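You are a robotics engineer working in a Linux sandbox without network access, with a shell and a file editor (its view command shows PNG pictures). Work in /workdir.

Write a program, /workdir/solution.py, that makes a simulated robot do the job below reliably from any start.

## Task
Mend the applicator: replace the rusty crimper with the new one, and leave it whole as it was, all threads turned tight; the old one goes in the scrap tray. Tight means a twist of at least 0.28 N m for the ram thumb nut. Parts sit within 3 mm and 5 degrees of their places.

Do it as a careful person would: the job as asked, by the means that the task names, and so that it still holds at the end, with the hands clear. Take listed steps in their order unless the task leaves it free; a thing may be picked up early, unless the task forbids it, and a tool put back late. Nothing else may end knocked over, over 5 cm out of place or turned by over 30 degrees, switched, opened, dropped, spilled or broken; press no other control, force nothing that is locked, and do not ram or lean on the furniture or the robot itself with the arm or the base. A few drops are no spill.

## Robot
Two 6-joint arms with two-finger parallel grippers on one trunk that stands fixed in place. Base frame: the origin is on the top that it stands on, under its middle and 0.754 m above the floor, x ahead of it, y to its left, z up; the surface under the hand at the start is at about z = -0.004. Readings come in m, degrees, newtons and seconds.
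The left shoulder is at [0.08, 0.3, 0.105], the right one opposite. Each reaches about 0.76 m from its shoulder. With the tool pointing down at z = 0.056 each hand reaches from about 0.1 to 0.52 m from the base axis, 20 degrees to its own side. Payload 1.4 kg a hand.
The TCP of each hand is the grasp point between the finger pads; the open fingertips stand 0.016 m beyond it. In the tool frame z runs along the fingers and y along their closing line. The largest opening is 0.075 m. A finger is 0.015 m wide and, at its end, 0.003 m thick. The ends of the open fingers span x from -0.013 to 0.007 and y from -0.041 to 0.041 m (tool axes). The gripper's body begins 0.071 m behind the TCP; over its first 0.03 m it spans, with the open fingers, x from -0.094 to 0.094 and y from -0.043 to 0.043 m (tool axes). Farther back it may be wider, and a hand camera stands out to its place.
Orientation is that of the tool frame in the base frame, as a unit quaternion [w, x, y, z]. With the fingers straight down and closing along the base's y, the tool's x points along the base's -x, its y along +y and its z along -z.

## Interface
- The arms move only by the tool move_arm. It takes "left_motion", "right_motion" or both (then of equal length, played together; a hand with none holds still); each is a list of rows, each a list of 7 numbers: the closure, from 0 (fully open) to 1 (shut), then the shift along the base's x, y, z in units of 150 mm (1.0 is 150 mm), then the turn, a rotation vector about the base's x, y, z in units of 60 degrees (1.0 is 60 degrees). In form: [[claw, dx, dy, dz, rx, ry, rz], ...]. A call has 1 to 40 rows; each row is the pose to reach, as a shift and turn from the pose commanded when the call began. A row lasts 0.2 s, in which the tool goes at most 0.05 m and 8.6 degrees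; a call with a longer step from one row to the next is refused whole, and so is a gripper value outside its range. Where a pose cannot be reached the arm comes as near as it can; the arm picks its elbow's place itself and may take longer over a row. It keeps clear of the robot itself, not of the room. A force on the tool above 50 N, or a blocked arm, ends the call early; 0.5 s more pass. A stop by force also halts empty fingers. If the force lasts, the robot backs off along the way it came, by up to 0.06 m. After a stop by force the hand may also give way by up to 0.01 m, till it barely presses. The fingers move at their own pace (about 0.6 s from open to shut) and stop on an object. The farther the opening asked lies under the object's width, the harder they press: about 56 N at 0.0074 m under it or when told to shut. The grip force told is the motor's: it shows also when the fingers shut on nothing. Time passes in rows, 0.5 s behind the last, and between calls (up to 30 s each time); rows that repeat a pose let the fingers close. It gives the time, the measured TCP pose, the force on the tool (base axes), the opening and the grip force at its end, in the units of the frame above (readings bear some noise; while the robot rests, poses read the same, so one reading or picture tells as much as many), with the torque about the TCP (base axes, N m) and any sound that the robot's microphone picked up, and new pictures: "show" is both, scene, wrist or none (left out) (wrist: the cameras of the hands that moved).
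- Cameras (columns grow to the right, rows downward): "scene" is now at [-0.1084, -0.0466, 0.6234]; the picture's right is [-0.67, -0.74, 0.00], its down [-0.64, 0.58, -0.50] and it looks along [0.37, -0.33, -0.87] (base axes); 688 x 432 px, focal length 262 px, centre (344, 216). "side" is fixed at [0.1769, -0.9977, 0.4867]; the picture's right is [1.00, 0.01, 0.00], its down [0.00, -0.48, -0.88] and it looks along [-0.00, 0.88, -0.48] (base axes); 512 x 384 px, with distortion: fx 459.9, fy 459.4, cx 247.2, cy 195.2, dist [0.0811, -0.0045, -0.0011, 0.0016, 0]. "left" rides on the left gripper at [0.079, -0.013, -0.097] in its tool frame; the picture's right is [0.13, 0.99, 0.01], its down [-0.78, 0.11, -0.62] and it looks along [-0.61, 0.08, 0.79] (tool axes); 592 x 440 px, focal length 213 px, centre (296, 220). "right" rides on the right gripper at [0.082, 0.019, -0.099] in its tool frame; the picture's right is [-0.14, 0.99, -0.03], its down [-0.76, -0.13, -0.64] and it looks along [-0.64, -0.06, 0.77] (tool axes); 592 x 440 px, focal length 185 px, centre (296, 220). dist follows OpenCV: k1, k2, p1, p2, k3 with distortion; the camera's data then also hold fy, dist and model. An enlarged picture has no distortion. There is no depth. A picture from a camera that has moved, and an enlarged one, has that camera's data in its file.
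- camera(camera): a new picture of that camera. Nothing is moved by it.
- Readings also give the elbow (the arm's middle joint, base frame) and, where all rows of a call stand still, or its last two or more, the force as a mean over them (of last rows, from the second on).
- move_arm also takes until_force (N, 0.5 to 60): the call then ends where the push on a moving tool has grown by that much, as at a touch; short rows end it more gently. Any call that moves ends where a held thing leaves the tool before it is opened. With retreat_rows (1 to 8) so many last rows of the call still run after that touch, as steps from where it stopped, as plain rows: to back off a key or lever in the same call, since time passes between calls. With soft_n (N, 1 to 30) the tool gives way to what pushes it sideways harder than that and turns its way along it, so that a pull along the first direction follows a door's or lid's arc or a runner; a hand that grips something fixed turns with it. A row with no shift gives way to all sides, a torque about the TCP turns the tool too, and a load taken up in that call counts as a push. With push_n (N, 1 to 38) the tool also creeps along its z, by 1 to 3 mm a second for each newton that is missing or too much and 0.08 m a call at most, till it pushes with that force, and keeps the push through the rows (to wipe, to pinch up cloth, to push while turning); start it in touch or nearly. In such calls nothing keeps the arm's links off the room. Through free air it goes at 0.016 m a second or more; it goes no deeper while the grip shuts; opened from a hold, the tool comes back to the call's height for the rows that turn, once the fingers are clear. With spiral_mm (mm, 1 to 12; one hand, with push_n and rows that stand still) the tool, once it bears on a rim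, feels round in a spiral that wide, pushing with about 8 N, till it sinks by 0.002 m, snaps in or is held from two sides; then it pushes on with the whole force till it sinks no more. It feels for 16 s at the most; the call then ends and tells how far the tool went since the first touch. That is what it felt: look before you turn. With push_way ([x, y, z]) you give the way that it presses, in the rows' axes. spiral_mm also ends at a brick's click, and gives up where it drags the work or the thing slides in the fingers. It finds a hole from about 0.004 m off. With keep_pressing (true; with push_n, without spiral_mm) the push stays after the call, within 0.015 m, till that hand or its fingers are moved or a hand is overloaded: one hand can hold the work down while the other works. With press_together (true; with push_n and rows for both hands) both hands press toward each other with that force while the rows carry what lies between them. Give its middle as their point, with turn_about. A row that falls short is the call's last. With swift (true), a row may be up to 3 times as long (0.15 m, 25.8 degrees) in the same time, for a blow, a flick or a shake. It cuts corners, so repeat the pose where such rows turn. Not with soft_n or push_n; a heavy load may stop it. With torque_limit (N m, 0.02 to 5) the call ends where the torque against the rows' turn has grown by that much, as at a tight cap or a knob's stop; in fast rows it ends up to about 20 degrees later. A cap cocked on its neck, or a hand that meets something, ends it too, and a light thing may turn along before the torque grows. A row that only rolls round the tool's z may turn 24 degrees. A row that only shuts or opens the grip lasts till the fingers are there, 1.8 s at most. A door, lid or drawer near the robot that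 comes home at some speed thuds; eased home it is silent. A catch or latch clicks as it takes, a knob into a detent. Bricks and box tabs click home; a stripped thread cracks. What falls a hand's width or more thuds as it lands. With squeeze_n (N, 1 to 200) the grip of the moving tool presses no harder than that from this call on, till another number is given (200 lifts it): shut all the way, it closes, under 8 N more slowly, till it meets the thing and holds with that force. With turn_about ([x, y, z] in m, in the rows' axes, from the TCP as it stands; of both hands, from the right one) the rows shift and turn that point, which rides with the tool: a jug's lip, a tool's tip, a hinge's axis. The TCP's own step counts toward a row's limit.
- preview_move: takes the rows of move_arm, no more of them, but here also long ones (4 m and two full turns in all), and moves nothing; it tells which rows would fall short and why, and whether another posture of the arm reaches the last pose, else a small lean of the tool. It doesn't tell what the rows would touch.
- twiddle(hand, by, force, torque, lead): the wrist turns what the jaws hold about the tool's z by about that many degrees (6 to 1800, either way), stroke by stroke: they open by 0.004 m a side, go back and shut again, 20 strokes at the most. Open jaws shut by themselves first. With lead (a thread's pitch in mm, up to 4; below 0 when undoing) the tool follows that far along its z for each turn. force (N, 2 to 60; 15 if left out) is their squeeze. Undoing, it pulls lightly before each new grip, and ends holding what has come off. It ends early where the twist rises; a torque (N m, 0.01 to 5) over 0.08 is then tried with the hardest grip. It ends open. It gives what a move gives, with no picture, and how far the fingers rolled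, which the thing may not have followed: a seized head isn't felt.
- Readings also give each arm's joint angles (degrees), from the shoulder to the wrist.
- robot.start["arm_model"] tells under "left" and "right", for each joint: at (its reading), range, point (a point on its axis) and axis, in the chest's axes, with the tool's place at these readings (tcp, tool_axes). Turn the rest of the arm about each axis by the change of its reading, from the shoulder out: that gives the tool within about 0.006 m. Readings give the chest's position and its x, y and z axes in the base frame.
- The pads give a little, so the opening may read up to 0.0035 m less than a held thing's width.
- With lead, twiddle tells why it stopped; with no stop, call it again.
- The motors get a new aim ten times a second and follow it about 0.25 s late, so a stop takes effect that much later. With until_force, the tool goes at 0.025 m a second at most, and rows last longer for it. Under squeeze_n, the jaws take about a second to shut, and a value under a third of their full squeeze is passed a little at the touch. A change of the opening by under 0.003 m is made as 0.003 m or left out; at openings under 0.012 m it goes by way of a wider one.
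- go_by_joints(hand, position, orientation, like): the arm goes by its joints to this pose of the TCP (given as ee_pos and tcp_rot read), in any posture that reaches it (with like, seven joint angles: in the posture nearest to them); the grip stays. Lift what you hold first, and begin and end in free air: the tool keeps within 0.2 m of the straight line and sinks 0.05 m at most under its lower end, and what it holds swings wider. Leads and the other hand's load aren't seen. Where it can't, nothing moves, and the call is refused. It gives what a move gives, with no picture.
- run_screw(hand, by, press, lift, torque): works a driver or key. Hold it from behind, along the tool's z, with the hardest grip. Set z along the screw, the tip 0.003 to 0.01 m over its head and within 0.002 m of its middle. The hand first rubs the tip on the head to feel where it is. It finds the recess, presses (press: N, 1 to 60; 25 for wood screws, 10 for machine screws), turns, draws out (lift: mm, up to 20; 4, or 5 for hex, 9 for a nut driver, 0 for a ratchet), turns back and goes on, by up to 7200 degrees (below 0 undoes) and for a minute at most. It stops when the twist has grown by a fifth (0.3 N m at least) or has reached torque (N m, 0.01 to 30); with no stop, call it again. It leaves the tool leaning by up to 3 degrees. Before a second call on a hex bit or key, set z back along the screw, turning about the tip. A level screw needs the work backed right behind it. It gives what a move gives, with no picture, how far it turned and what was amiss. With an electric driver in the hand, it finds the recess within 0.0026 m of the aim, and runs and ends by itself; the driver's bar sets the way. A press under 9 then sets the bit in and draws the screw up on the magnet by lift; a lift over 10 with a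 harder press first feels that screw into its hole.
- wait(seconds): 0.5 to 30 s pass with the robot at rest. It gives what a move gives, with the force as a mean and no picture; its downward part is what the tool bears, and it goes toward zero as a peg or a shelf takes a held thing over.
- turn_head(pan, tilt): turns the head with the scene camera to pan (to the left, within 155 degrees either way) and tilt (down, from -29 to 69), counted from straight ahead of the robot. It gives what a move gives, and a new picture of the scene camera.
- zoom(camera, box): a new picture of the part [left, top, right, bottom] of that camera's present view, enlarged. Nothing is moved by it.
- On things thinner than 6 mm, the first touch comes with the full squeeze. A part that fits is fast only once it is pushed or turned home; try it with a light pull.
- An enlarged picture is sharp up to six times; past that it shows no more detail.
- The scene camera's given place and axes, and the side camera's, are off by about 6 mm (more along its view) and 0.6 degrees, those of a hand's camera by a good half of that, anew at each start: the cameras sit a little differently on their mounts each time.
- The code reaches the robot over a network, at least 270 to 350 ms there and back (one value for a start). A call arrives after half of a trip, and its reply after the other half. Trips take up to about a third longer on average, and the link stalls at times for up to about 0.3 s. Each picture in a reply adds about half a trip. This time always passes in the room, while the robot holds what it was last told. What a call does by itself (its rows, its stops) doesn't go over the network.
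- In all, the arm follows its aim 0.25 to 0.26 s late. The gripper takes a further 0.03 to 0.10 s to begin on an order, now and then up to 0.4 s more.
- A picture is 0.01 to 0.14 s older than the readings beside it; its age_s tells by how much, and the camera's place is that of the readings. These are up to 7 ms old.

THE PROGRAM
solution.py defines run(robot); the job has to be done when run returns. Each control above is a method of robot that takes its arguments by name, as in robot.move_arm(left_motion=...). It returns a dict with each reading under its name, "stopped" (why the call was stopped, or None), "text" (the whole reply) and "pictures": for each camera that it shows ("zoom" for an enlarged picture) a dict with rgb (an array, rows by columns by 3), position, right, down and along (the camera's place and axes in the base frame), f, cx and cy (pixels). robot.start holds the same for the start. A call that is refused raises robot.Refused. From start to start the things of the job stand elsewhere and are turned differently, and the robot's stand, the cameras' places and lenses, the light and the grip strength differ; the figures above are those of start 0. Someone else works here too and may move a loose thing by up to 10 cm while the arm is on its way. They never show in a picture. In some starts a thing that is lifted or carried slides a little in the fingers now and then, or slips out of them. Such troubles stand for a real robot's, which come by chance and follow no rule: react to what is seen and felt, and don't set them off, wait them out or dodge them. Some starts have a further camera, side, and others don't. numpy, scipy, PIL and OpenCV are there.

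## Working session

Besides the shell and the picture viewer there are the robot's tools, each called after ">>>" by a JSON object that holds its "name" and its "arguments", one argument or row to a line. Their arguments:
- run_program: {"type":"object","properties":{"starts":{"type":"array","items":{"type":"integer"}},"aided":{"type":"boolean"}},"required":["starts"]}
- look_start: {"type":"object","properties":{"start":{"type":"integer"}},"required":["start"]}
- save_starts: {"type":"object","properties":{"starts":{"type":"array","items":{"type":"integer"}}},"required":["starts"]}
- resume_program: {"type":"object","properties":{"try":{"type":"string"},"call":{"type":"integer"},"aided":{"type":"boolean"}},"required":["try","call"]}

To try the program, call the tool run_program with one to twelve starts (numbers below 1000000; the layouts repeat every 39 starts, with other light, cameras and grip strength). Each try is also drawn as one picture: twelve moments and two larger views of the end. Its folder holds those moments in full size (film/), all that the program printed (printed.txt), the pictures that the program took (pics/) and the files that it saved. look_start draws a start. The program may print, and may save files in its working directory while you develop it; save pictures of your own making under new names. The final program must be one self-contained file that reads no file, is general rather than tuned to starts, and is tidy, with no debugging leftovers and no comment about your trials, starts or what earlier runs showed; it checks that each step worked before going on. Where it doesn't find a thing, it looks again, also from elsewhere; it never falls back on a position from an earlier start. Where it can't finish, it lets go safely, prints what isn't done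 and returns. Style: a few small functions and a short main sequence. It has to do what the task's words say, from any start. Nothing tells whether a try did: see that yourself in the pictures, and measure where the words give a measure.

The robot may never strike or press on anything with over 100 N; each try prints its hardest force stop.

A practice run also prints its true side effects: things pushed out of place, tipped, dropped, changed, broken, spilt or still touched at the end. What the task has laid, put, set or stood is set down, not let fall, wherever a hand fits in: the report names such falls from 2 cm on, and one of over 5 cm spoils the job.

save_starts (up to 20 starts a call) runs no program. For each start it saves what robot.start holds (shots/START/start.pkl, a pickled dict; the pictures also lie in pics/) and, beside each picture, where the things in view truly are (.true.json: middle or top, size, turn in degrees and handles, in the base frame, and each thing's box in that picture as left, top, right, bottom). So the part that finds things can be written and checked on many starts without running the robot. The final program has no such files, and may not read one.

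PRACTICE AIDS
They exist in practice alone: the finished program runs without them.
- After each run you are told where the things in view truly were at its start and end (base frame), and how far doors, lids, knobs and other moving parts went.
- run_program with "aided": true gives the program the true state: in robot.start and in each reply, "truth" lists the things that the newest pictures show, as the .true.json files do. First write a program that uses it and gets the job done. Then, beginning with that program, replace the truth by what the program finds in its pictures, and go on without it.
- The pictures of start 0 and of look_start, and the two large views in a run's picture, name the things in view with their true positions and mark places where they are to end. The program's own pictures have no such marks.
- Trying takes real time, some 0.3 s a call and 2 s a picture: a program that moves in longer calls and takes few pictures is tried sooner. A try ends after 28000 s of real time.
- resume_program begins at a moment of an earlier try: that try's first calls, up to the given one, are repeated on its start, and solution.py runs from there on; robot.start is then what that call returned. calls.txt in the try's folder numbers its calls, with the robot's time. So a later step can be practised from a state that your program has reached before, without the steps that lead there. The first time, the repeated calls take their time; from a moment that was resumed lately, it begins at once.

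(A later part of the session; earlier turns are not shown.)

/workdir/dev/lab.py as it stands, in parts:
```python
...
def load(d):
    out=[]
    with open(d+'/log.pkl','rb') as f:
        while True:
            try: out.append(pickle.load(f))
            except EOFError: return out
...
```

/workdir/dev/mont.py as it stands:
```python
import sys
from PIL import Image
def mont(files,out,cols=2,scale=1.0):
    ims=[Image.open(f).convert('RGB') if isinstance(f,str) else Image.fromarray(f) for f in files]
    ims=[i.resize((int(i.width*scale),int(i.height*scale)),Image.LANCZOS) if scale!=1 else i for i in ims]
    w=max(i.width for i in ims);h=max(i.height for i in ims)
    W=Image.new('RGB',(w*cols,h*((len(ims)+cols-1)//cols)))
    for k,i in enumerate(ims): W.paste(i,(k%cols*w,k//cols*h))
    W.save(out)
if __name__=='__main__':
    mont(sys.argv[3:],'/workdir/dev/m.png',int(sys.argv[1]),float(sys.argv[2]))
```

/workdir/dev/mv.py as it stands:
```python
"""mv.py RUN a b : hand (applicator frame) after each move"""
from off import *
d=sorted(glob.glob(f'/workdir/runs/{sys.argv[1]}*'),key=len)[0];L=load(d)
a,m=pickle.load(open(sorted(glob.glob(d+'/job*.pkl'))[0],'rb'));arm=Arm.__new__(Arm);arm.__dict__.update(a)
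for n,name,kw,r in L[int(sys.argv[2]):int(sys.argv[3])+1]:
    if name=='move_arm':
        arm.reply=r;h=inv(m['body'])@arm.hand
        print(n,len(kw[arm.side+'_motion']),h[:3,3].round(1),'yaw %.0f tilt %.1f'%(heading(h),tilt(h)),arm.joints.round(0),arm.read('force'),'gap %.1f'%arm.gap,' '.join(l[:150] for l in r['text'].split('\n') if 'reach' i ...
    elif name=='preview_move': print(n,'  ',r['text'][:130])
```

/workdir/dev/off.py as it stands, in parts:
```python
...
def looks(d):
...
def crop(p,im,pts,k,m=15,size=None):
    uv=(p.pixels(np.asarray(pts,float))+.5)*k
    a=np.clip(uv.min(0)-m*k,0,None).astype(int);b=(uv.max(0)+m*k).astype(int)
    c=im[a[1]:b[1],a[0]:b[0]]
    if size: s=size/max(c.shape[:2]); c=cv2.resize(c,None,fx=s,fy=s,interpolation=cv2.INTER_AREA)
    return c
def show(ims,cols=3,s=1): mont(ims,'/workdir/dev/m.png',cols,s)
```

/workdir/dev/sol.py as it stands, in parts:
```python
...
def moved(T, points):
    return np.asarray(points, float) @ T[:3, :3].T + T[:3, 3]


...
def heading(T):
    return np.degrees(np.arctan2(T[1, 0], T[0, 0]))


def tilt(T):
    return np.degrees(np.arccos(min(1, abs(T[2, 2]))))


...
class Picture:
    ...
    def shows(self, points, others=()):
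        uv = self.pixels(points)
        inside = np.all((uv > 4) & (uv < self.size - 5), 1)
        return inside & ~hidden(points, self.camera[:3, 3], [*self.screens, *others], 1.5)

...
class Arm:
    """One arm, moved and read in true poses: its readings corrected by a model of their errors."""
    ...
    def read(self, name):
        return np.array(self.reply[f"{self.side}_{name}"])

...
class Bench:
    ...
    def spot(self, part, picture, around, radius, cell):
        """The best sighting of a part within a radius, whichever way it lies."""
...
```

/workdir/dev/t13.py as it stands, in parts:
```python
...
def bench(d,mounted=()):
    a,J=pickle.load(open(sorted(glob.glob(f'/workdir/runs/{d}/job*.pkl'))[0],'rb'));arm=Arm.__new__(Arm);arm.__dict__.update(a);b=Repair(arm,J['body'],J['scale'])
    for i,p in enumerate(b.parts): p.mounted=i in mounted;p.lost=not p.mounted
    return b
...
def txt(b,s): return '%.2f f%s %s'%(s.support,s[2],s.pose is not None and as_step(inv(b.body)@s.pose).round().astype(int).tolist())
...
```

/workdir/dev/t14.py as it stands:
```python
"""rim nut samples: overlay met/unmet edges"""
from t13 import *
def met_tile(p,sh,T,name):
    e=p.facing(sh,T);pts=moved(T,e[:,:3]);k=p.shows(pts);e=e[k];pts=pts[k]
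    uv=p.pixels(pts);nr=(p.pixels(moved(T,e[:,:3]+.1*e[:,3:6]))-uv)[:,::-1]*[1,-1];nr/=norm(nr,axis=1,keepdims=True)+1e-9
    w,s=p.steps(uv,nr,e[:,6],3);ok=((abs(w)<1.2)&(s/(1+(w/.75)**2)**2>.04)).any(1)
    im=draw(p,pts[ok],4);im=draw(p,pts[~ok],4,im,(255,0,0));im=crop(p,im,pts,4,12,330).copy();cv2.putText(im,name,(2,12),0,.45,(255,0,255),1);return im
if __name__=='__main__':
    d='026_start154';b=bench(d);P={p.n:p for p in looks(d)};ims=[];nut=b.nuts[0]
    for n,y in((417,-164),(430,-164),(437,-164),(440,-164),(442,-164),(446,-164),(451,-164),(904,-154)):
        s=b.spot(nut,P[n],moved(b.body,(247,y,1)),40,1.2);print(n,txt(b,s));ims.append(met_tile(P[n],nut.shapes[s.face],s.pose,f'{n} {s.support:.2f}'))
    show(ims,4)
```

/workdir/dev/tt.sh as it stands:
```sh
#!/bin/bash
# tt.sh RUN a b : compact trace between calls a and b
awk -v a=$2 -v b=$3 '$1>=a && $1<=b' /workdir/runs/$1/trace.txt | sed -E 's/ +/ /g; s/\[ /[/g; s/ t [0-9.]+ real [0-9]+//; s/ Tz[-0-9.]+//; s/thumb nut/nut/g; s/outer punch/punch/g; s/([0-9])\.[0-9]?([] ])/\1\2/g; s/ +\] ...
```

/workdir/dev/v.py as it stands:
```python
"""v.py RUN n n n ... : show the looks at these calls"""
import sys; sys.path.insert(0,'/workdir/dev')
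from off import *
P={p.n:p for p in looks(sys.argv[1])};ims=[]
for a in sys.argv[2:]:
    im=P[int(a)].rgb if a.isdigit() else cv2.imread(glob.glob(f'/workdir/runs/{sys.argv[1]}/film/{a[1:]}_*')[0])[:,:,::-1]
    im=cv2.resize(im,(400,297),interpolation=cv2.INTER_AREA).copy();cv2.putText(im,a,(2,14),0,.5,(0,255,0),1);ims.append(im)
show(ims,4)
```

>>> {"name": "run_program", "arguments": {
  "starts": [118,154,1000,1001,1002,1003],
  "aided": true
}}

```text
start 118: the program ran to its end; ended at 1167 s after 495 calls; force stops 0; side effects: none; picture: runs/027_start118/film.png
truly, at the start (base frame, m): crimper middle [0.331, -0.053, 0.012], turned 66.0 degrees; blue spacer middle [0.253, 0.201, 0.039], turned -96.0 degrees; outer punch middle [0.252, 0.187, 0.047], turned -96.0 degrees; clamp plate middle [0.253, 0.201, 0.055], turned -96.0 degrees; ram thumb nut middle [0.255, 0.227, 0.068], turned -73.0 degrees; ram thumb nut middle [0.25, 0.175, 0.067], turned -96.0 degrees; rusty crimper middle [0.251, 0.184, 0.031], turned -96.0 degrees; leaflet middle [0.54, 0.169, 0.125], turned -98.0 degrees; dowels bin middle [0.59, -0.302, 0.06], turned -95.0 degrees; scrap tray middle [0.266, 0.465, 0.011], turned -135.0 degrees; anvils bin middle [0.575, -0.463, 0.06], turned -95.0 degrees; crimper rest middle [0.33, -0.061, 0.002], turned -120.0 degrees; spacers bin middle [0.606, -0.141, 0.06], turned -96.0 degrees; guides bin middle [0.666, 0.468, 0.06], turned -96.0 degrees
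truly, at the end (base frame, m): crimper middle [0.251, 0.183, 0.031], turned -95.0 degrees; blue spacer middle [0.253, 0.201, 0.039], turned -96.0 degrees; outer punch middle [0.252, 0.187, 0.047], turned -96.0 degrees; clamp plate middle [0.253, 0.201, 0.055], turned -96.0 degrees; ram thumb nut middle [0.255, 0.227, 0.067], turned -56.0 degrees; ram thumb nut middle [0.25, 0.175, 0.067], turned 131.0 degrees; rusty crimper middle [0.263, 0.461, 0.004], turned 45.0 degrees; scrap tray top [0.266, 0.465, 0.0], turned -135.0 degrees; scrap tray middle [0.266, 0.465, 0.011], turned -135.0 degrees; dowels bin middle [0.59, -0.302, 0.06], turned -95.0 degrees; anvils bin middle [0.575, -0.463, 0.06], turned -95.0 degrees; crimper rest middle [0.33, -0.061, 0.002], turned -120.0 degrees; spacers bin middle [0.606, -0.141, 0.06], turned -96.0 degrees; leaflet middle [0.54, 0.169, 0.125], turned -98.0 degrees; guides bin middle [0.666, 0.468, 0.06], turned -96.0 degrees
The applicator is mended.
real 957

start 154: the program ran to its end; ended at 1361 s after 602 calls; force stops 0; side effects: none; picture: runs/027_start154/film.png
truly, at the start (base frame, m): crimper middle [0.146, -0.471, 0.015], turned -81.0 degrees; blue spacer middle [0.245, -0.328, 0.044], turned -92.0 degrees; outer punch middle [0.244, -0.343, 0.052], turned -92.0 degrees; clamp plate middle [0.245, -0.328, 0.061], turned -92.0 degrees; ram thumb nut middle [0.246, -0.301, 0.074], turned 63.0 degrees; ram thumb nut middle [0.244, -0.355, 0.075], turned 176.0 degrees; rusty crimper middle [0.244, -0.346, 0.035], turned -92.0 degrees; scrap tray top [0.124, -0.033, 0.003], turned -86.0 degrees; leaflet middle [0.425, -0.329, 0.122], turned -92.0 degrees; crimper rest middle [0.16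, -0.473, 0.005], turned -72.0 degrees; shims bin middle [0.651, 0.29, 0.062], turned -92.0 degrees; pawls bin middle [0.646, 0.128, 0.062], turned -93.0 degrees; scrap tray middle [0.124, -0.033, 0.014], turned -86.0 degrees; washers bin middle [0.661, 0.599, 0.062], turned -91.0 degrees; guides bin middle [0.64, -0.034, 0.062], turned -92.0 degrees
truly, at the end (base frame, m): crimper middle [0.244, -0.346, 0.035], turned -92.0 degrees; blue spacer middle [0.245, -0.328, 0.044], turned -92.0 degrees; outer punch middle [0.244, -0.343, 0.052], turned -92.0 degrees; clamp plate middle [0.245, -0.328, 0.061], turned -92.0 degrees; ram thumb nut middle [0.246, -0.301, 0.073], turned 10.0 degrees; ram thumb nut middle [0.244, -0.355, 0.073], turned 170.0 degrees; rusty crimper middle [0.123, -0.032, 0.007], turned 93.0 degrees; scrap tray top [0.124, -0.033, 0.003], turned -86.0 degrees; scrap tray middle [0.124, -0.033, 0.014], turned -86.0 degrees; leaflet middle [0.425, -0.329, 0.122], turned -92.0 degrees; shims bin middle [0.651, 0.29, 0.062], turned -92.0 degrees; pawls bin middle [0.646, 0.128, 0.062], turned -93.0 degrees; crimper rest middle [0.155, -0.474, 0.005], turned -70.0 degrees; washers bin middle [0.661, 0.599, 0.062], turned -91.0 degrees; guides bin middle [0.64, -0.034, 0.062], turned -92.0 degrees
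The applicator is mended.
real 1107

start 1000: the program ran to its end; ended at 1457 s after 676 calls; force stops 0; side effects: none; picture: runs/027_start1000/film.png
truly, at the start (base frame, m): crimper middle [0.348, -0.409, 0.008], turned -87.0 degrees; blue spacer middle [0.278, -0.194, 0.035], turned -88.0 degrees; outer punch middle [0.279, -0.209, 0.043], turned -88.0 degrees; clamp plate middle [0.278, -0.194, 0.052], turned -88.0 degrees; ram thumb nut middle [0.278, -0.168, 0.064], turned -88.0 degrees; ram thumb nut middle [0.279, -0.221, 0.064], turned -88.0 degrees; rusty crimper middle [0.279, -0.212, 0.027], turned -88.0 degrees; scrap tray top [0.187, 0.087, -0.005], turned -75.0 degrees; leaflet middle [0.518, -0.186, 0.126], turned -90.0 degrees; crimper rest middle [0.348, -0.405, -0.003], turned -87.0 degrees; pawls bin middle [0.65, 0.285, 0.049], turned -89.0 degrees; shims bin middle [0.645, 0.447, 0.049], turned -88.0 degrees; scrap tray middle [0.187, 0.087, 0.005], turned -75.0 degrees; guides bin middle [0.655, 0.123, 0.049], turned -89.0 degrees; spacers bin middle [0.672, -0.489, 0.049], turned -89.0 degrees
truly, at the end (base frame, m): crimper middle [0.348, -0.409, 0.008], turned -87.0 degrees; blue spacer middle [0.278, -0.194, 0.035], turned -89.0 degrees; outer punch middle [0.279, -0.209, 0.043], turned -89.0 degrees; clamp plate middle [0.338, -0.286, 0.001], turned -113.0 degrees; ram thumb nut middle [0.377, -0.184, -0.001], turned -155.0 degrees; ram thumb nut middle [0.377, -0.275, -0.001], turned -139.0 degrees; rusty crimper middle [0.279, -0.212, 0.027], turned -89.0 degrees; scrap tray top [0.187, 0.087, -0.005], turned -75.0 degrees; scrap tray middle [0.187, 0.087, 0.005], turned -75.0 degrees; pawls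 bin middle [0.65, 0.285, 0.049], turned -89.0 degrees; shims bin middle [0.645, 0.447, 0.049], turned -88.0 degrees; guides bin middle [0.655, 0.123, 0.049], turned -89.0 degrees; crimper rest middle [0.348, -0.405, -0.003], turned -87.0 degrees
Trying again: the thumb nut is not between the fingers.
Trying again: the thumb nut is not between the fingers.
Trying again: the clamp plate is not between the fingers.
Trying again: the clamp plate was not found.
Trying again: the clamp plate is out of reach.
Trying again: no free place was found.
The repair is not finished: no free place was found.
real 1203

start 1001: the program ran to its end; ended at 819 s after 603 calls; force stops 1, the hardest at 117 N; side effects: ar outer was dropped, not set down; picture: runs/027_start1001/film.png
truly, at the start (base frame, m): crimper middle [0.231, 0.131, 0.01], turned -134.0 degrees; blue spacer middle [0.218, 0.347, 0.036], turned -95.0 degrees; outer punch middle [0.217, 0.333, 0.044], turned -95.0 degrees; clamp plate middle [0.218, 0.347, 0.052], turned -95.0 degrees; ram thumb nut middle [0.22, 0.373, 0.065], turned -83.0 degrees; ram thumb nut middle [0.216, 0.322, 0.064], turned -95.0 degrees; rusty crimper middle [0.217, 0.33, 0.028], turned -95.0 degrees; scrap tray top [0.307, 0.58, -0.002], turned -65.0 degrees; leaflet middle [0.486, 0.326, 0.127], turned -95.0 degrees; anvils bin middle [0.553, -0.311, 0.058], turned -94.0 degrees; crimper rest middle [0.234, 0.134, 0.0], turned -134.0 degrees; dowels bin middle [0.565, -0.149, 0.058], turned -94.0 degrees; scrap tray middle [0.307, 0.58, 0.008], turned -65.0 degrees; spacers bin middle [0.578, 0.012, 0.058], turned -95.0 degrees
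truly, at the end (base frame, m): crimper middle [0.231, 0.131, 0.01], turned -134.0 degrees; blue spacer middle [0.218, 0.347, 0.036], turned -95.0 degrees; outer punch middle [0.133, 0.357, -0.003], turned -132.0 degrees; clamp plate middle [0.303, 0.266, -0.003], turned -94.0 degrees; ram thumb nut middle [0.327, 0.404, 0.001], turned 47.0 degrees; ram thumb nut middle [0.312, 0.344, 0.001], turned 117.0 degrees; rusty crimper middle [0.217, 0.33, 0.028], turned -95.0 degrees; scrap tray top [0.307, 0.58, -0.002], turned -65.0 degrees; anvils bin middle [0.553, -0.311, 0.058], turned -94.0 degrees; dowels bin middle [0.565, -0.149, 0.058], turned -94.0 degrees; scrap tray middle [0.307, 0.58, 0.008], turned -65.0 degrees; crimper rest middle [0.234, 0.134, 0.0], turned -134.0 degrees; leaflet middle [0.486, 0.326, 0.127], turned -95.0 degrees; spacers bin middle [0.578, 0.012, 0.058], turned -95.0 degrees
Trying again: the thumb nut is not between the fingers.
Trying again: the outer punch is not between the fingers.
Trying again: the outer punch is not between the fingers.
Trying again: the outer punch is out of reach.
Trying again: the outer punch is out of reach.
The repair is not finished: the outer punch is out of reach.
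real 686

start 1002: the program ran to its end; ended at 2265 s after 1110 calls; force stops 2, the hardest at 54 N; side effects: none; picture: runs/027_start1002/film.png
truly, at the start (base frame, m): crimper middle [0.109, 0.14, 0.013], turned -104.0 degrees; blue spacer middle [0.249, 0.317, 0.036], turned -96.0 degrees; outer punch middle [0.248, 0.304, 0.044], turned -96.0 degrees; clamp plate middle [0.249, 0.317, 0.051], turned -96.0 degrees; ram thumb nut middle [0.252, 0.341, 0.063], turned -131.0 degrees; ram thumb nut middle [0.247, 0.294, 0.062], turned -96.0 degrees; rusty crimper middle [0.248, 0.301, 0.028], turned -96.0 degrees; scrap tray top [0.163, 0.457, 0.0], turned -129.0 degrees; leaflet middle [0.516, 0.288, 0.127], turned -96.0 degrees; anvils bin middle [0.564, -0.351, 0.058], turned -95.0 degrees; dowels bin middle [0.581, -0.19, 0.058], turned -96.0 degrees; scrap tray middle [0.163, 0.457, 0.011], turned -129.0 degrees; crimper rest middle [0.115, 0.135, 0.002], turned -75.0 degrees; spacers bin middle [0.599, -0.029, 0.058], turned -97.0 degrees; guides bin middle [0.665, 0.579, 0.058], turned -97.0 degrees
truly, at the end (base frame, m): crimper middle [0.247, 0.302, 0.028], turned -96.0 degrees; blue spacer middle [0.249, 0.317, 0.036], turned -96.0 degrees; outer punch middle [0.249, 0.304, 0.044], turned -96.0 degrees; clamp plate middle [0.249, 0.318, 0.051], turned -96.0 degrees; ram thumb nut middle [0.247, 0.294, 0.062], turned -139.0 degrees; ram thumb nut middle [0.252, 0.341, 0.062], turned -126.0 degrees; rusty crimper middle [0.153, 0.462, 0.004], turned 49.0 degrees; scrap tray top [0.153, 0.463, 0.0], turned -131.0 degrees; scrap tray middle [0.153, 0.463, 0.011], turned -131.0 degrees; anvils bin middle [0.564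, -0.351, 0.058], turned -95.0 degrees; dowels bin middle [0.581, -0.19, 0.058], turned -96.0 degrees; spacers bin middle [0.599, -0.029, 0.058], turned -97.0 degrees; crimper rest middle [0.114, 0.135, 0.002], turned -76.0 degrees; leaflet middle [0.557, 0.283, 0.127], turned -95.0 degrees
Trying again: the thumb nut is not between the fingers.
Trying again: the clamp plate is not between the fingers.
Trying again: the outer punch is not between the fingers.
Trying again: the blue spacer is not between the fingers.
Trying again: the rusty crimper is not between the fingers.
Trying again: the blue spacer is not between the fingers.
Trying again: the blue spacer could not be grasped.
Trying again: the outer punch is not between the fingers.
Trying again: the clamp plate is not between the fingers.
Trying again: the thumb nut is not between the fingers.
The applicator is mended.
real 1665

start 1003: the program ran to its end; ended at 1346 s after 609 calls; force stops 0; side effects: none; picture: runs/027_start1003/film.png
truly, at the start (base frame, m): crimper middle [0.255, -0.052, 0.01], turned -65.0 degrees; blue spacer middle [0.294, 0.175, 0.035], turned -95.0 degrees; outer punch middle [0.292, 0.161, 0.043], turned -95.0 degrees; clamp plate middle [0.294, 0.175, 0.051], turned -95.0 degrees; ram thumb nut middle [0.296, 0.199, 0.062], turned -95.0 degrees; ram thumb nut middle [0.291, 0.15, 0.062], turned -95.0 degrees; rusty crimper middle [0.292, 0.158, 0.027], turned -95.0 degrees; scrap tray top [0.37, 0.39, -0.002], turned -95.0 degrees; scrap tray middle [0.37, 0.39, 0.008], turned -95.0 degrees; leaflet middle [0.561, 0.15, 0.137], turned -95.0 degrees; dowels bin middle [0.635, -0.326, 0.055], turned -95.0 degrees; spacers bin middle [0.65,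 -0.165, 0.055], turned -96.0 degrees; crimper rest middle [0.253, -0.049, 0.0], turned -65.0 degrees; anvils bin middle [0.62, -0.488, 0.055], turned -94.0 degrees; guides bin middle [0.705, 0.444, 0.055], turned -96.0 degrees
truly, at the end (base frame, m): crimper middle [0.255, -0.052, 0.01], turned -65.0 degrees; blue spacer middle [0.294, 0.175, 0.035], turned -95.0 degrees; outer punch middle [0.292, 0.161, 0.043], turned -95.0 degrees; clamp plate middle [0.294, 0.175, 0.051], turned -95.0 degrees; ram thumb nut middle [0.26, 0.573, 0.001], turned -100.0 degrees; ram thumb nut middle [0.269, 0.036, 0.001], turned -82.0 degrees; rusty crimper middle [0.292, 0.158, 0.027], turned -95.0 degrees; scrap tray top [0.37, 0.39, -0.002], turned -95.0 degrees; scrap tray middle [0.37, 0.39, 0.008], turned -95.0 degrees; dowels bin middle [0.635, -0.326, 0.055], turned -95.0 degrees; spacers bin middle [0.65, -0.165, 0.055], turned -96.0 degrees; crimper rest middle [0.253, -0.049, 0.0], turned -65.0 degrees; anvils bin middle [0.62, -0.488, 0.055], turned -94.0 degrees; leaflet middle [0.561, 0.15, 0.137], turned -95.0 degrees
Trying again: the thumb nut is not between the fingers.
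Trying again: the thumb nut is not between the fingers.
Trying again: the thumb nut is not between the fingers.
Trying again: the thumb nut could not be grasped.
Trying again: the thumb nut could not be grasped.
The repair is not finished: the thumb nut could not be grasped.
real 1008
```

```bash
cd /workdir; grep -n "force\|DROPPED" runs/027_start1001/trace.txt | cut -c1-220; n=$(grep -m1 "DROPPED outer" runs/027_start1001/trace.txt | awk '{print $1}'); dev/tt.sh 027_start1001 $n 420 | grep -v "r72" | head -48
```

```text
49: 159     DROPPED thumb nut False [  0.2   4.1 110.9] 
95: 220     DROPPED outer punch False [-53.3 -21.3 114.1] 
123: 274   follow  stopped in row 4 (left hand): the force on the tool passed its limit at 117 N (the readings are from after the stop); the commanded pose is now the measured one
 220 DROPPED punch False [-53 -21 114] 
 221 !! set_down the punch is not between the fingers
 221 !! lay_aside punch the punch is not between the fingers
 221 > lay_aside punch
 227 free_place punch [-145 -92 0 0 0 -0]
 227 > find punch
 230 spot punch r40 0.91 face 0 [-31 -78 -1 0 0 -38]
 232 spot punch r40 0.86 face 0 [-31 -77 0 -0 -0 -37]
 232 confirm punch True
 232 > fetch punch
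 234 choose_hold punch None
 257 choose_hold punch [-2 0 16] yaw -45 tilt 8.0
 263 free_place punch [160 127 0 0 0 -0]
 265 spot punch r40 0.87 face 0 [-30 -78 0 -0 0 -38]
 268 settle [-0 -0 -0 0 0 0] F[0 0 -0] gap62.6
 271 !! close_on punch the punch is not between the fingers
 271 !! fetch punch the punch is not between the fingers
 271 !! lay_aside punch the punch is not between the fingers
 271 > lay_aside punch
 274 follow stopped in row 4 (left hand): the force on the tool passed its limit at 117 N (the readings are from after the stop); 
 284 free_place punch [-172 -126 0 0 0 90]
 284 > find punch
 287 spot punch r40 0.89 face 0 [-12 -77 -0 0 0 -37]
 289 spot punch r40 0.94 face 0 [-14 -78 -0 0 0 -37]
 289 confirm punch True
 289 > fetch punch
 292 choose_hold punch None
 345 choose_hold punch None
 345 > drag punch
 387 !! drag punch the punch is out of reach
 387 !! fetch punch the punch is out of reach
 387 !! lay_aside punch the punch is out of reach
 387 > lay_aside punch
 392 free_place punch [160 127 0 0 0 -0]
 392 > find punch
 395 spot punch r40 0.87 face 0 [-13 -78 -0 0 0 -37]
 397 spot punch r40 0.94 face 0 [-14 -78 -1 0 0 -37]
 397 confirm punch True
 397 > fetch punch
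 400 choose_hold punch None
```

```bash
cd /workdir/dev && python mv.py 027_start1001 268 276 | cut -c1-150; python v.py 027_start1001 232 265 275 287; cd ..; grep "force on" -B7 runs/027_start1002/trace.txt | sed -E 's/ +/ /g' | cut -c1-120
```

```text
268 14 [-31.5 -78.   28.4] yaw -83 tilt 8.1 [-37. -13. 142.  59.  89. -32.] [ 0.   0.8 -0.9] gap 62.6 
269 6 [-31.3 -78.6  20.4] yaw -83 tilt 8.4 [-37. -12. 143.  57.  89. -32.] [ 0.6 -1.6  9.7] gap 62.4 
270 2 [-33.2 -78.2  20.3] yaw -82 tilt 7.7 [-37. -12. 143.  56.  90. -31.] [-1.2 -8.5  8.9] gap 46.0 
271 2 [-32.8 -78.7  20.9] yaw -82 tilt 7.7 [-37. -12. 143.  57.  90. -30.] [-2.4 -5.2  0.2] gap 45.6 
272    every row is in reach
273    left hand would fall short: row 2, 3, 4, 5, 6, 7, 8, 9, 10, 11, 12, 13 (row 2: the arm would meet the robot's body; short by 0.013
274 13 [-59.5 -60.2  33.7] yaw -80 tilt 2.2 [-37. -14. 140.  54.  92. -30.] [1.2 7.8 7.2] gap 45.2 stopped in row 4 (left hand): the force on the tool
275 2 [-74.  -63.8  32.4] yaw -79 tilt 5.9 [-38. -13. 140.  52.  96. -30.] [-4.1 13.8  9.4] gap 73.6 
 589 spot blue spacer r40 1.00 face 0 [-151.1 -1.8 -0.3 -0. 0. 4.9]
 591 spot blue spacer r40 1.00 face 0 [-152.2 -0.4 -1.4 -0. 0. 4.9]
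 591 confirm blue spacer True
 594 choose_hold blue spacer [ 0. 0. 16.2] yaw 0.0 tilt 0.0
 596 spot blue spacer r40 0.99 face 0 [-149.2 -0.7 0.6 0. 0.1 4.7]
 598 settle [ 0.4 0.5 0.2 0.1 0. -0.1] F[ 0.3 -1.2 -0.4] Tz-0.02 gap35.5
 599 > drag blue spacer t 1235.3 real 936
 602 follow stopped in row 2 (left hand): the force on the tool passed its limit at 54 N (the readings are from after th
--
 632 spot blue spacer r40 0.99 face 0 [-149.9 -11.3 -0.5 -0. 0. 6.8]
 634 spot blue spacer r40 0.99 face 0 [-150.9 -10.4 -1.7 -0. 0. 6.8]
 634 confirm blue spacer True
 637 choose_hold blue spacer [ 0. 0. 16.2] yaw 0.0 tilt 0.0
 639 spot blue spacer r40 0.99 face 0 [-148.2 -10.3 0.5 0. 0.1 6.6]
 644 settle [ 0.5 0.4 0.5 0.2 -0.2 0. ] F[1.2 0. 1.4] Tz-0.02 gap34.9
 645 > drag blue spacer t 1330.7 real 997
 648 follow stopped in row 2 (left hand): the force on the tool passed its limit at 50 N (the readings are from after thTraceback (most recent call last):
  File "/workdir/dev/v.py", line 6, in <module>
    im=P[int(a)].rgb if a.isdigit() else cv2.imread(glob.glob(f'/workdir/runs/{sys.argv[1]}/film/{a[1:]}_*')[0])[:,:,::-1]
       ~^^^^^^^^
KeyError: 275
```

View /workdir/dev/m.png

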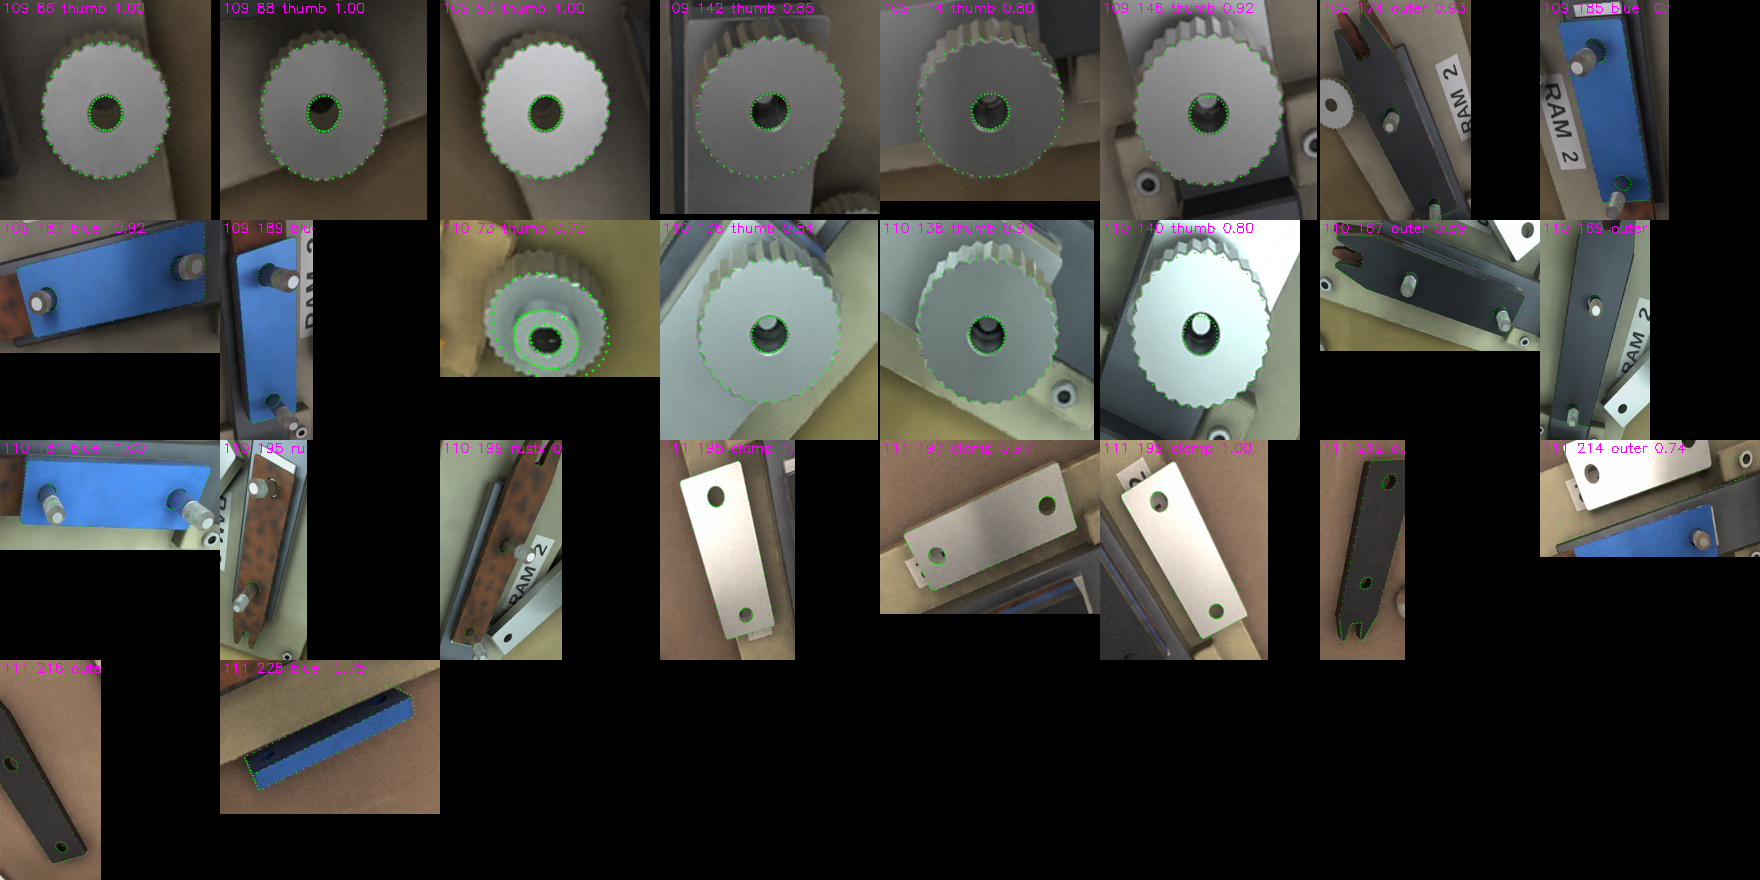

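```bash
cd /workdir/dev && python - <<'E'
from off import *
for d,n in(('027_start1001',274),('027_start1002',602)):
    L=load('/workdir/runs/'+d);_,name,kw,r=L[n]
    print(np.array(kw['left_motion'])[:6]*[1,150,150,150,60,60,60]);print([l[:420] for l in r['text'].split('\n') if 'stop' in l or 'reach' in l or 'back' in l])
    print(L[n-1][3]['text'][:400] if L[n-1][1]=='preview_move' else L[n-1][1])
E
python mv.py 027_start1002 598 604 | cut -c1-120; python v.py 027_start1001 232 265 287; cp m.png /tmp/a.png; python v.py 027_start1002 589 596 639;  python -c "
import cv2,numpy as np
cv2.imwrite('m.png',np.vstack([cv2.imread('/tmp/a.png')[:,:1200],cv2.imread('m.png')[:,:1200]]))"
```

```text
[[ 0.49  0.47  0.85 24.85  0.5   0.03  0.42]
 [ 0.49  0.93  1.71 49.7   0.99  0.07  0.84]
 [ 0.49  1.4   2.56 74.55  1.49  0.1   1.26]
 [ 0.49  1.86  3.41 99.4   1.99  0.14  1.68]
 [ 0.49 22.43  8.1  99.4   2.94 -0.35  3.33]
 [ 0.49 42.78 10.66 99.4   3.81 -0.92  4.99]]
['stops so far: 1, the hardest at 117 N', 'stopped in row 4 (left hand): the force on the tool passed its limit at 117 N (the readings are from after the stop); the commanded pose is now the measured one']
left hand would fall short: row 2, 3, 4, 5, 6, 7, 8, 9, 10, 11, 12, 13 (row 2: the arm would meet the robot's body; short by 0.013 m and 9.0 degrees; another posture of the arm reaches the last pose)
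[[  1.     0.64   0.59  21.65   0.25  -0.14  -0.03]
 [  1.     1.29   1.18  43.3    0.5   -0.28  -0.06]
 [  1.     1.93   1.78  64.95   0.75  -0.43  -0.08]
 [  1.     1.66   0.64  65.6    0.77  -0.42  -4.9 ]
 [  1.     1.4   -0.49  66.25   0.78  -0.42  -9.71]
 [  1.     1.17  -1.12  66.63   0.79  -0.42 -14.53]]
['stops so far: 1, the hardest at 54 N', 'stopped in row 2 (left hand): the force on the tool passed its limit at 54 N (the readings are from after the stop); the commanded pose is now the measured one']
every row is in reach
598 14 [-149.7   -0.4   29. ] yaw 5 tilt 0.2 [-47.   9. 118.  52.  90.  46.] [ 0.3 -1.2 -0.4] gap 35.5 
599 8 [-148.5   -1.4   23.5] yaw 5 tilt 0.2 [-47.  10. 119.  50.  90.  46.] [ 1.5 -0.1  6.2] gap 35.5 
600    every row is in reach
601    every row is in reach
602 15 [-147.4    0.    28.9] yaw 5 tilt 0.7 [-47.   9. 118.  52.  89.  46.] [ 0.6 -0.8  0.3] gap 0.0 stopped in row 2 (
603 22 [-146.9   -2.9   28.4] yaw -44 tilt 0.9 [-40.  12. 115.  52.  90.   4.] [0.1 0.3 0.9] gap 0.0 
604 14 [-149.5   -0.5   33.6] yaw -43 tilt 0.2 [-40.  12. 114.  53.  90.   4.] [ 0.1 -0.2 -0.4] gap 0.0 
```

View /workdir/dev/m.png

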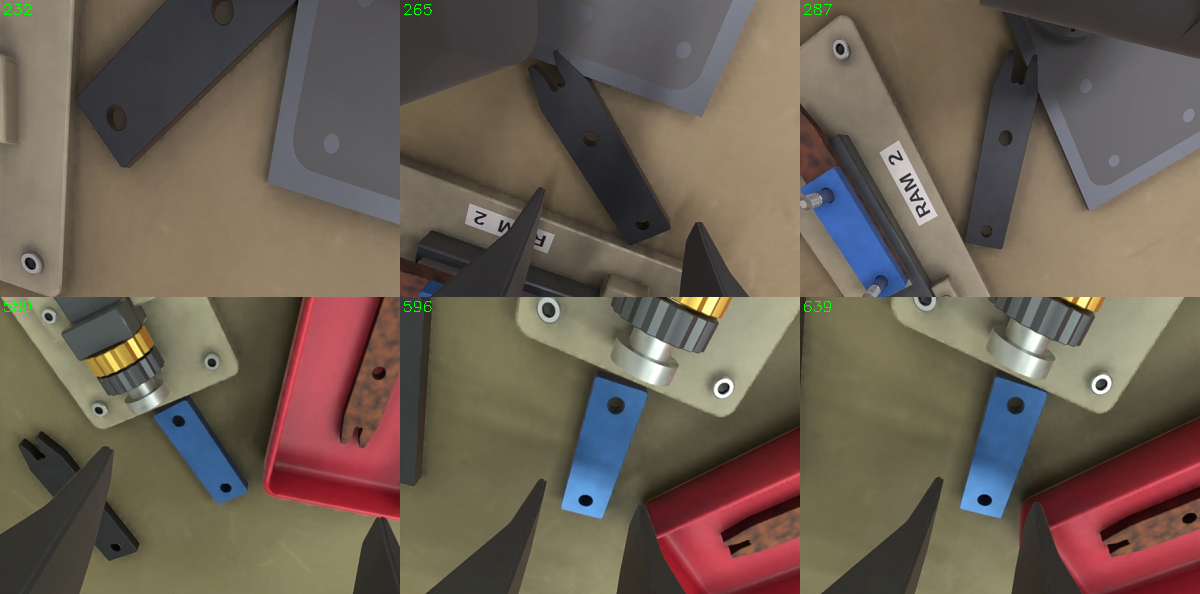

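```bash
cd /workdir && for d in runs/027_*; do echo $d $(grep -m1 body $d/trace.txt | awk '{print $2,$4,$5,$6}') $(grep "free_place" $d/trace.txt | grep -v '!!' | sed -E 's/.*free_place ([a-z]+) [a-z]+ \[ *([-0-9]+)[.0-9]* +([-0-9]+)[.0-9]*.* ([-0-9]+)\.[0-9 ]*\]/\1(\2,\3,\4)/' | uniq); done; n=$(grep -m1 "DROPPED clamp" runs/027_start1000/trace.txt | awk '{print $1}'); dev/tt.sh 027_start1000 $n 700 | grep -v "r72\|False" | awk '!/r40/ || $6>.6' | head -30; n=$(grep "DROPPED" runs/027_start1003/trace.txt | tail -1 | awk '{print $1}'); dev/tt.sh 027_start1003 $n 700 | grep -v "r72\|False" | awk '!/r40/ || $5>.6' | head -22
```

```text
runs/027_start1000 right [ 265.9 -197.1 thumb(84,96,0) thumb(-5,99,0) clamp(221,-20,0) clamp(203,-21,0) clamp(208,-12,0)
runs/027_start1001 left [214.6 350. -7.9] thumb(-1,96,-0) thumb(68,94,-0) thumb(-65,105,-0) clamp(77,94,-0) outer(-126,-97,-0) outer(-145,-92,-0) outer(160,127,-0) outer(-172,-126,90) outer(160,127,-0) outer(183,128,-0)
runs/027_start1002 left [243.2 321.6 -5.3] thumb(2,92,0) thumb(21,94,0) thumb(-63,107,0) clamp(98,88,0) clamp(100,98,0) outer(-165,84,0) blue(-185,24,0) rusty(151,27,0) new(151,27,0)
runs/027_start1003 left [293.5 175.5 -8.9] thumb(-85,91,0) thumb(141,-15,0) thumb(86,-89,0) thumb(115,-78,0) thumb(94,-83,0) thumb(86,-89,0)
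runs/027_start118 left [249.3 197.8 -5.5] thumb(2,94,0) thumb(64,102,0) clamp(-82,106,0) outer(151,27,0) blue(-182,78,0)
runs/027_start154 right [ 243. -330.3 thumb(143,46,-0) thumb(180,-0,-0) clamp(245,-41,-0) outer(-234,50,-0) blue(-200,-13,-0)
 275 !! set_down the clamp plate is not between the fingers
 275 !! lay_aside clamp plate the clamp plate is not between the fingers
 275 > lay_aside clamp plate
 285 free_place clamp plate [203 -21 0 0 0 0]
 285 > find clamp plate
 287 spot clamp plate r40 0.75 face 1 [108 255 1 0 -0 -93]
 289 spot clamp plate r40 0.72 face 1 [73 220 1 0 -0 -20]
 291 spot clamp plate r40 0.72 face 1 [33 223 1 0 0 -18]
 292 spot clamp plate r40 0.64 face 0 [154 246 -18 -4 2 0]
 293 spot clamp plate r40 0.72 face 1 [38 225 1 -0 -0 -18]
 295 spot clamp plate r40 0.76 face 1 [50 228 1 0 -0 -20]
 297 spot clamp plate r40 0.66 face 1 [71 237 1 -0 -0 -6]
 299 spot clamp plate r40 0.75 face 1 [107 222 1 0 -0 -93]
 301 spot clamp plate r40 0.74 face 1 [74 220 1 0 -0 -20]
 303 spot clamp plate r40 0.73 face 1 [33 222 1 0 0 -18]
 305 spot clamp plate r40 0.73 face 1 [33 222 1 -0 0 -18]
 307 spot clamp plate r40 0.75 face 1 [50 228 1 0 -0 -22]
 309 spot clamp plate r40 0.68 face 1 [70 234 1 -0 -0 -22]
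 312 spot clamp plate r40 0.74 face 1 [108 255 1 0 -0 -93]
 314 spot clamp plate r40 0.68 face 1 [72 221 1 0 0 -19]
 316 spot clamp plate r40 0.74 face 1 [32 223 1 0 0 161]
 317 spot clamp plate r40 0.71 face 1 [39 226 1 -0 -0 -20]
 319 spot clamp plate r40 0.71 face 1 [49 228 1 0 -0 -20]
 321 spot clamp plate r40 0.67 face 0 [50 270 3 -0 -0 -51]
 325 spot clamp plate r40 0.61 face 1 [347 309 1 0 0 -0]
 328 spot clamp plate r40 0.61 face 1 [347 309 1 0 -0 179]
 333 spot clamp plate r40 0.61 face 1 [347 309 1 0 -0 179]
 338 spot clamp plate r40 0.70 face 0 [47 254 -5 -0 -0 -22]
 340 spot clamp plate r40 0.72 face 1 [38 225 1 0 0 161]
 342 spot clamp plate r40 0.70 face 1 [68 235 1 -0 -0 155]
 315 !! set_down the nut is not between the fingers
 315 !! lay_aside nut the nut is not between the fingers
 315 > lay_aside nut
 323 free_place nut [94 -83 0 0 0 0]
 323 > find nut
 326 spot nut r40 0.90 face 2 [-27 -64 1 0 -0 159]
 328 spot nut r40 0.79 face 2 [-26 -65 0 0 0 159]
 328 confirm nut True
 328 > fetch nut
 329 choose_hold nut [-2 4 18] yaw 179 tilt 15.0
 329 > turn_over nut
 348 spot nut r40 0.81 face 2 [-24 -66 0 -0 0 159]
 350 settle [0 -0 0 0 0 0] F[0 0 0] gap38.9
 352 close_on nut gap -0 [-3 5 20] yaw 179 tilt 14.4
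 352 > set_down
 359 spot nut r40 0.76 face 2 [-391 -83 1 -0 -0 -119]
 363 settle [0 -0 0 0 0 -0] F[0 -0 -0] gap39.1
 365 close_on nut gap -1 [8 1 16] yaw -179 tilt 35.2
 371 spot nut r40 0.71 face 1 [-397 -75 1 -0 0 -116]
 373 settle [-0 -0 -0 -0 -0 -0] F[0 -2 0] gap39.4
 375 close_on nut gap -1 [7 1 24] yaw -179 tilt 35.1
 384 choose_hold nut [-3 0 20] yaw 180 tilt 0.0
```

```bash
cd /workdir && dev/tt.sh 027_start1003 376 420 | head -12; dev/tt.sh 027_start1000 285 700 | grep "r40" | awk '{gsub(/\[/,"",$9); if($10<120) print}' | head -8;  dev/tt.sh 027_start1000 285 700 | grep -B3 -A6 True | grep -v r72 | head -24; ls runs/027_start1000/film; cd dev; python - <<'E'
from t14 import *
d='027_start1000';b=bench(d,(3,4,5));ims=[]
c=moved(b.body,(93,58,0))
for p in looks(d):
    if 275<p.n<345 and p.shows(np.array([c]))[0] and len(ims)<6:
        pts=c+np.array([[x,y,0] for x in(-50,50) for y in (-50,50)]);s=b.spot(b.plates[0],p,c+[0,0,6],72,1.8);print(p.n,p.tag,txt(b,s))
        ims.append(crop(p,cv2.resize(p.rgb,None,fx=2,fy=2),pts,2,0,300))
show(ims,6)
E
```

```text
 384 choose_hold nut [-3 0 20] yaw 180 tilt 0.0
 386 spot nut r40 0.55 face 0 [-391 -66 1 0 0 -116]
 386 > find nut
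 389 spot nut r72 1.00 face 0 [-390 -68 1 0 -0 -116]
 389 spot nut r72 1.00 face 0 [-390 -68 1 0 -0 -116]
 389 spot nut r72 0.61 face 0 [-239 8 1 -0 -0 -116]
 389 spot nut r72 0.82 face 0 [-366 364 1 0 0 -116]
 390 spot nut r40 0.96 face 0 [-390 -68 1 0 -0 -116]
 392 spot nut r40 0.72 face 0 [-391 -70 1 0 -0 -116]
 392 confirm nut True
 397 choose_hold nut [-3 0 20] yaw 180 tilt 0.0
 399 spot nut r40 0.53 face 0 [-389 -64 1 0 0 -116]
324 spot clamp plate r40 0.38 face 0 89 58 -1 -0 0 -39]
329 spot clamp plate r40 0.37 face 0 61 40 20 0 0 -114]
332 spot clamp plate r40 0.42 face 0 89 58 -1 -0 0 -39]
384 spot clamp plate r40 0.55 face 0 333 -344 17 0 -0 89]
385 spot clamp plate r40 0.53 face 0 344 -352 6 -0 0 -90]
 398 spot clamp plate r40 0.00 face None None
407 spot clamp plate r40 0.46 face 1 93 50 1 -0 -0 -25]
434 spot clamp plate r40 0.49 face 1 89 53 1 0 -0 155]
 605 confirm clamp plate False
 606 spot clamp plate r40 0.71 face 0 [58 249 8 0 0 154]
 608 spot clamp plate r40 0.72 face 0 [50 248 1 0 0 157]
 608 confirm clamp plate True
 608 > fetch clamp plate
 611 choose_hold clamp plate [0 0 16] yaw 180 tilt 0.0
 613 spot clamp plate r40 0.44 face 1 [39 294 1 -0 -0 -176]
 613 > find clamp plate
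--
 617 spot clamp plate r40 0.74 face 1 [38 339 1 0 0 157]
 619 spot clamp plate r40 0.70 face 0 [7 377 -8 0 0 -173]
 621 spot clamp plate r40 0.70 face 1 [45 341 1 -0 -0 179]
 621 confirm clamp plate True
 621 choose_hold clamp plate None
 621 > drag clamp plate
 627 !! drag clamp plate the clamp plate is out of reach
 627 !! fetch clamp plate the clamp plate is out of reach
 627 !! lay_aside clamp plate the clamp plate is out of reach
 627 > lay_aside clamp plate
00_0s.png
01_44s.png
02_103s.png
03_152s.png
04_218s.png
05_345s.png
06_480s.png
07_732s.png
08_861s.png
09_1014s.png
10_1254s.png
11_1457s.png
280 free_place clamp plate 0.64 f0 [89, 52, 12, -13, 6, -23]
282 free_place clamp plate 0.71 f1 [92, 56, 1, 0, 0, -25]
284 free_place clamp plate 0.83 f1 [91, 55, 1, 0, 0, -25]
286 find clamp plate 0.64 f0 [93, 56, 8, 0, 0, -25]
298 find clamp plate 0.67 f1 [92, 55, 1, 0, 0, -26]
310 find clamp plate 0.68 f0 [91, 53, 9, -12, 1, -26]
```

View /workdir/dev/m.png

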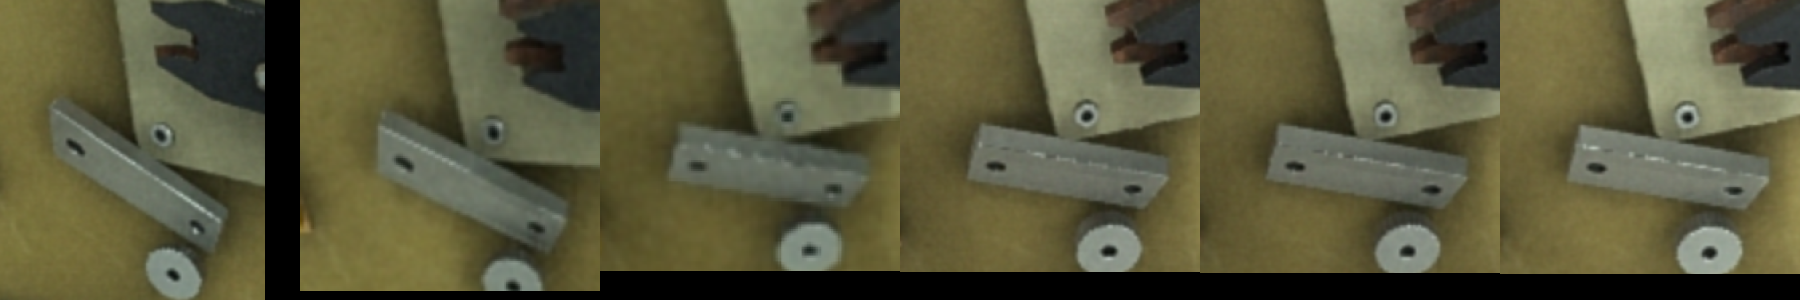

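```bash
cd /workdir; grep -B1 "confirm.*True" runs/027_start1002/trace.txt | grep spot | sed -E 's/ +/ /g; s/([0-9])\.[0-9]? /\1 /g' | cut -c1-70; cd dev; python - <<'E'
from off import *
d='/workdir/runs/027_start1002';L=load(d)
a,m=pickle.load(open(sorted(glob.glob(d+'/job*.pkl'))[0],'rb'));arm=Arm.__new__(Arm);arm.__dict__.update(a)
for n,name,kw,r in L:
    if name=='move_arm':
        arm.reply=r;h=inv(m['body'])@arm.hand
        if h[1,3]>135 and h[2,3]<140: print(n,h[:3,3].round(),'yaw %.0f tilt %.0f'%(heading(h),tilt(h)),arm.read('force'))
E
python v.py 027_start1003 386 399 390 392
```

```text
 31 spot new crimper r40 1.00 face 0 [ 175 -118 13 0 -0 -8.4]
 108 spot thumb nut r40 0.70 face 1 [-44 -78 1 -0 0 5.1]
 161 spot thumb nut r40 0.78 face 1 [-48 -74 1 0 0 6.2]
 286 spot clamp plate r40 1.00 face 0 [16 71 -1 -0 -0 14.7]
 328 spot outer punch r40 0.94 face 0 [-13 133 -0 0 -0 -12.1]
 371 spot blue spacer r40 0.99 face 0 [-21 143 -0 0 -0 -19.1]
 415 spot rusty crimper r40 0.99 face 0 [ 57 -74 -1 -0 0 27.3]
 528 spot blue spacer r40 1.00 face 0 [-151 -4 -1 -0 0 6.2]
 551 spot blue spacer r40 0.99 face 0 [-152 -4 -1 -0 0 6.2]
 572 spot blue spacer r40 0.99 face 0 [-152 -3 -1 -0 0 5.2]
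 591 spot blue spacer r40 1.00 face 0 [-152 -0 -1 -0 0 4.9]
 611 spot blue spacer r40 1.00 face 0 [-148 -9 -0 -0 0 6.4]
 634 spot blue spacer r40 0.99 face 0 [-150 -10 -1 -0 0 6.8]
 657 spot blue spacer r40 0.99 face 0 [-151 -8 -1 -0 0 7 ]
 676 spot blue spacer r40 1.00 face 0 [-151 -9 -1 -0 0 7 ]
 695 spot blue spacer r40 1.00 face 0 [-151 -7 -1 -0 0 8.3]
 716 spot blue spacer r40 1.00 face 0 [-151 -7 -1 -0 0 8.3]
 738 spot blue spacer r40 1.00 face 0 [-197 -2 -0 -0 0 8.7]
 777 spot outer punch r40 0.97 face 0 [-159 76 -0 0 0 0.9]
 816 spot clamp plate r40 1.00 face 0 [97 87 -1 0 -0 -0.1]
 847 spot thumb nut r40 1.00 face 0 [-75 123 1 0 -0 -0 ]
 864 spot thumb nut r40 1.00 face 0 [-72 116 1 0 0 -95 ]
 977 spot thumb nut r40 0.91 face 0 [ 5 165 1 0 -0 -0 ]
 998 spot thumb nut r40 1.00 face 0 [ 17 128 1 -0 -0 60 ]
374 [-24. 147.  52.] yaw -19 tilt 1 [-0.3  0.7  2.1]
376 [-22. 141.  32.] yaw -19 tilt 0 [-0.1  1.1  1.8]
377 [-21. 142.  30.] yaw -19 tilt 0 [-3.  -0.4 -0.5]
378 [-21. 142.  30.] yaw -19 tilt 0 [ 0.5 -0.2  0.6]
379 [-20. 140.  18.] yaw -19 tilt 0 [-0.8  0.4  2.5]
380 [-20. 141.  17.] yaw -19 tilt 0 [-1.4 -0.5  2.6]
979 [  4. 167.  58.] yaw -180 tilt 1 [-2.4  0.4  0.4]
981 [ -1. 163.  39.] yaw -180 tilt 0 [ 0.6 -0.1  1.4]
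982 [ -1. 163.  37.] yaw -180 tilt 0 [-0.2  0.1  0. ]
983 [ -1. 164.  33.] yaw -180 tilt 0 [-3.5 -0.1 -0.3]
984 [ -2. 164.  28.] yaw 180 tilt 0 [-1.1 -0.2  5. ]
990 [  1. 167.  58.] yaw -84 tilt 1 [1.1 0.3 1.2]
991 [  3. 165.  39.] yaw -84 tilt 0 [ 0.  -1.5 -0.7]
```

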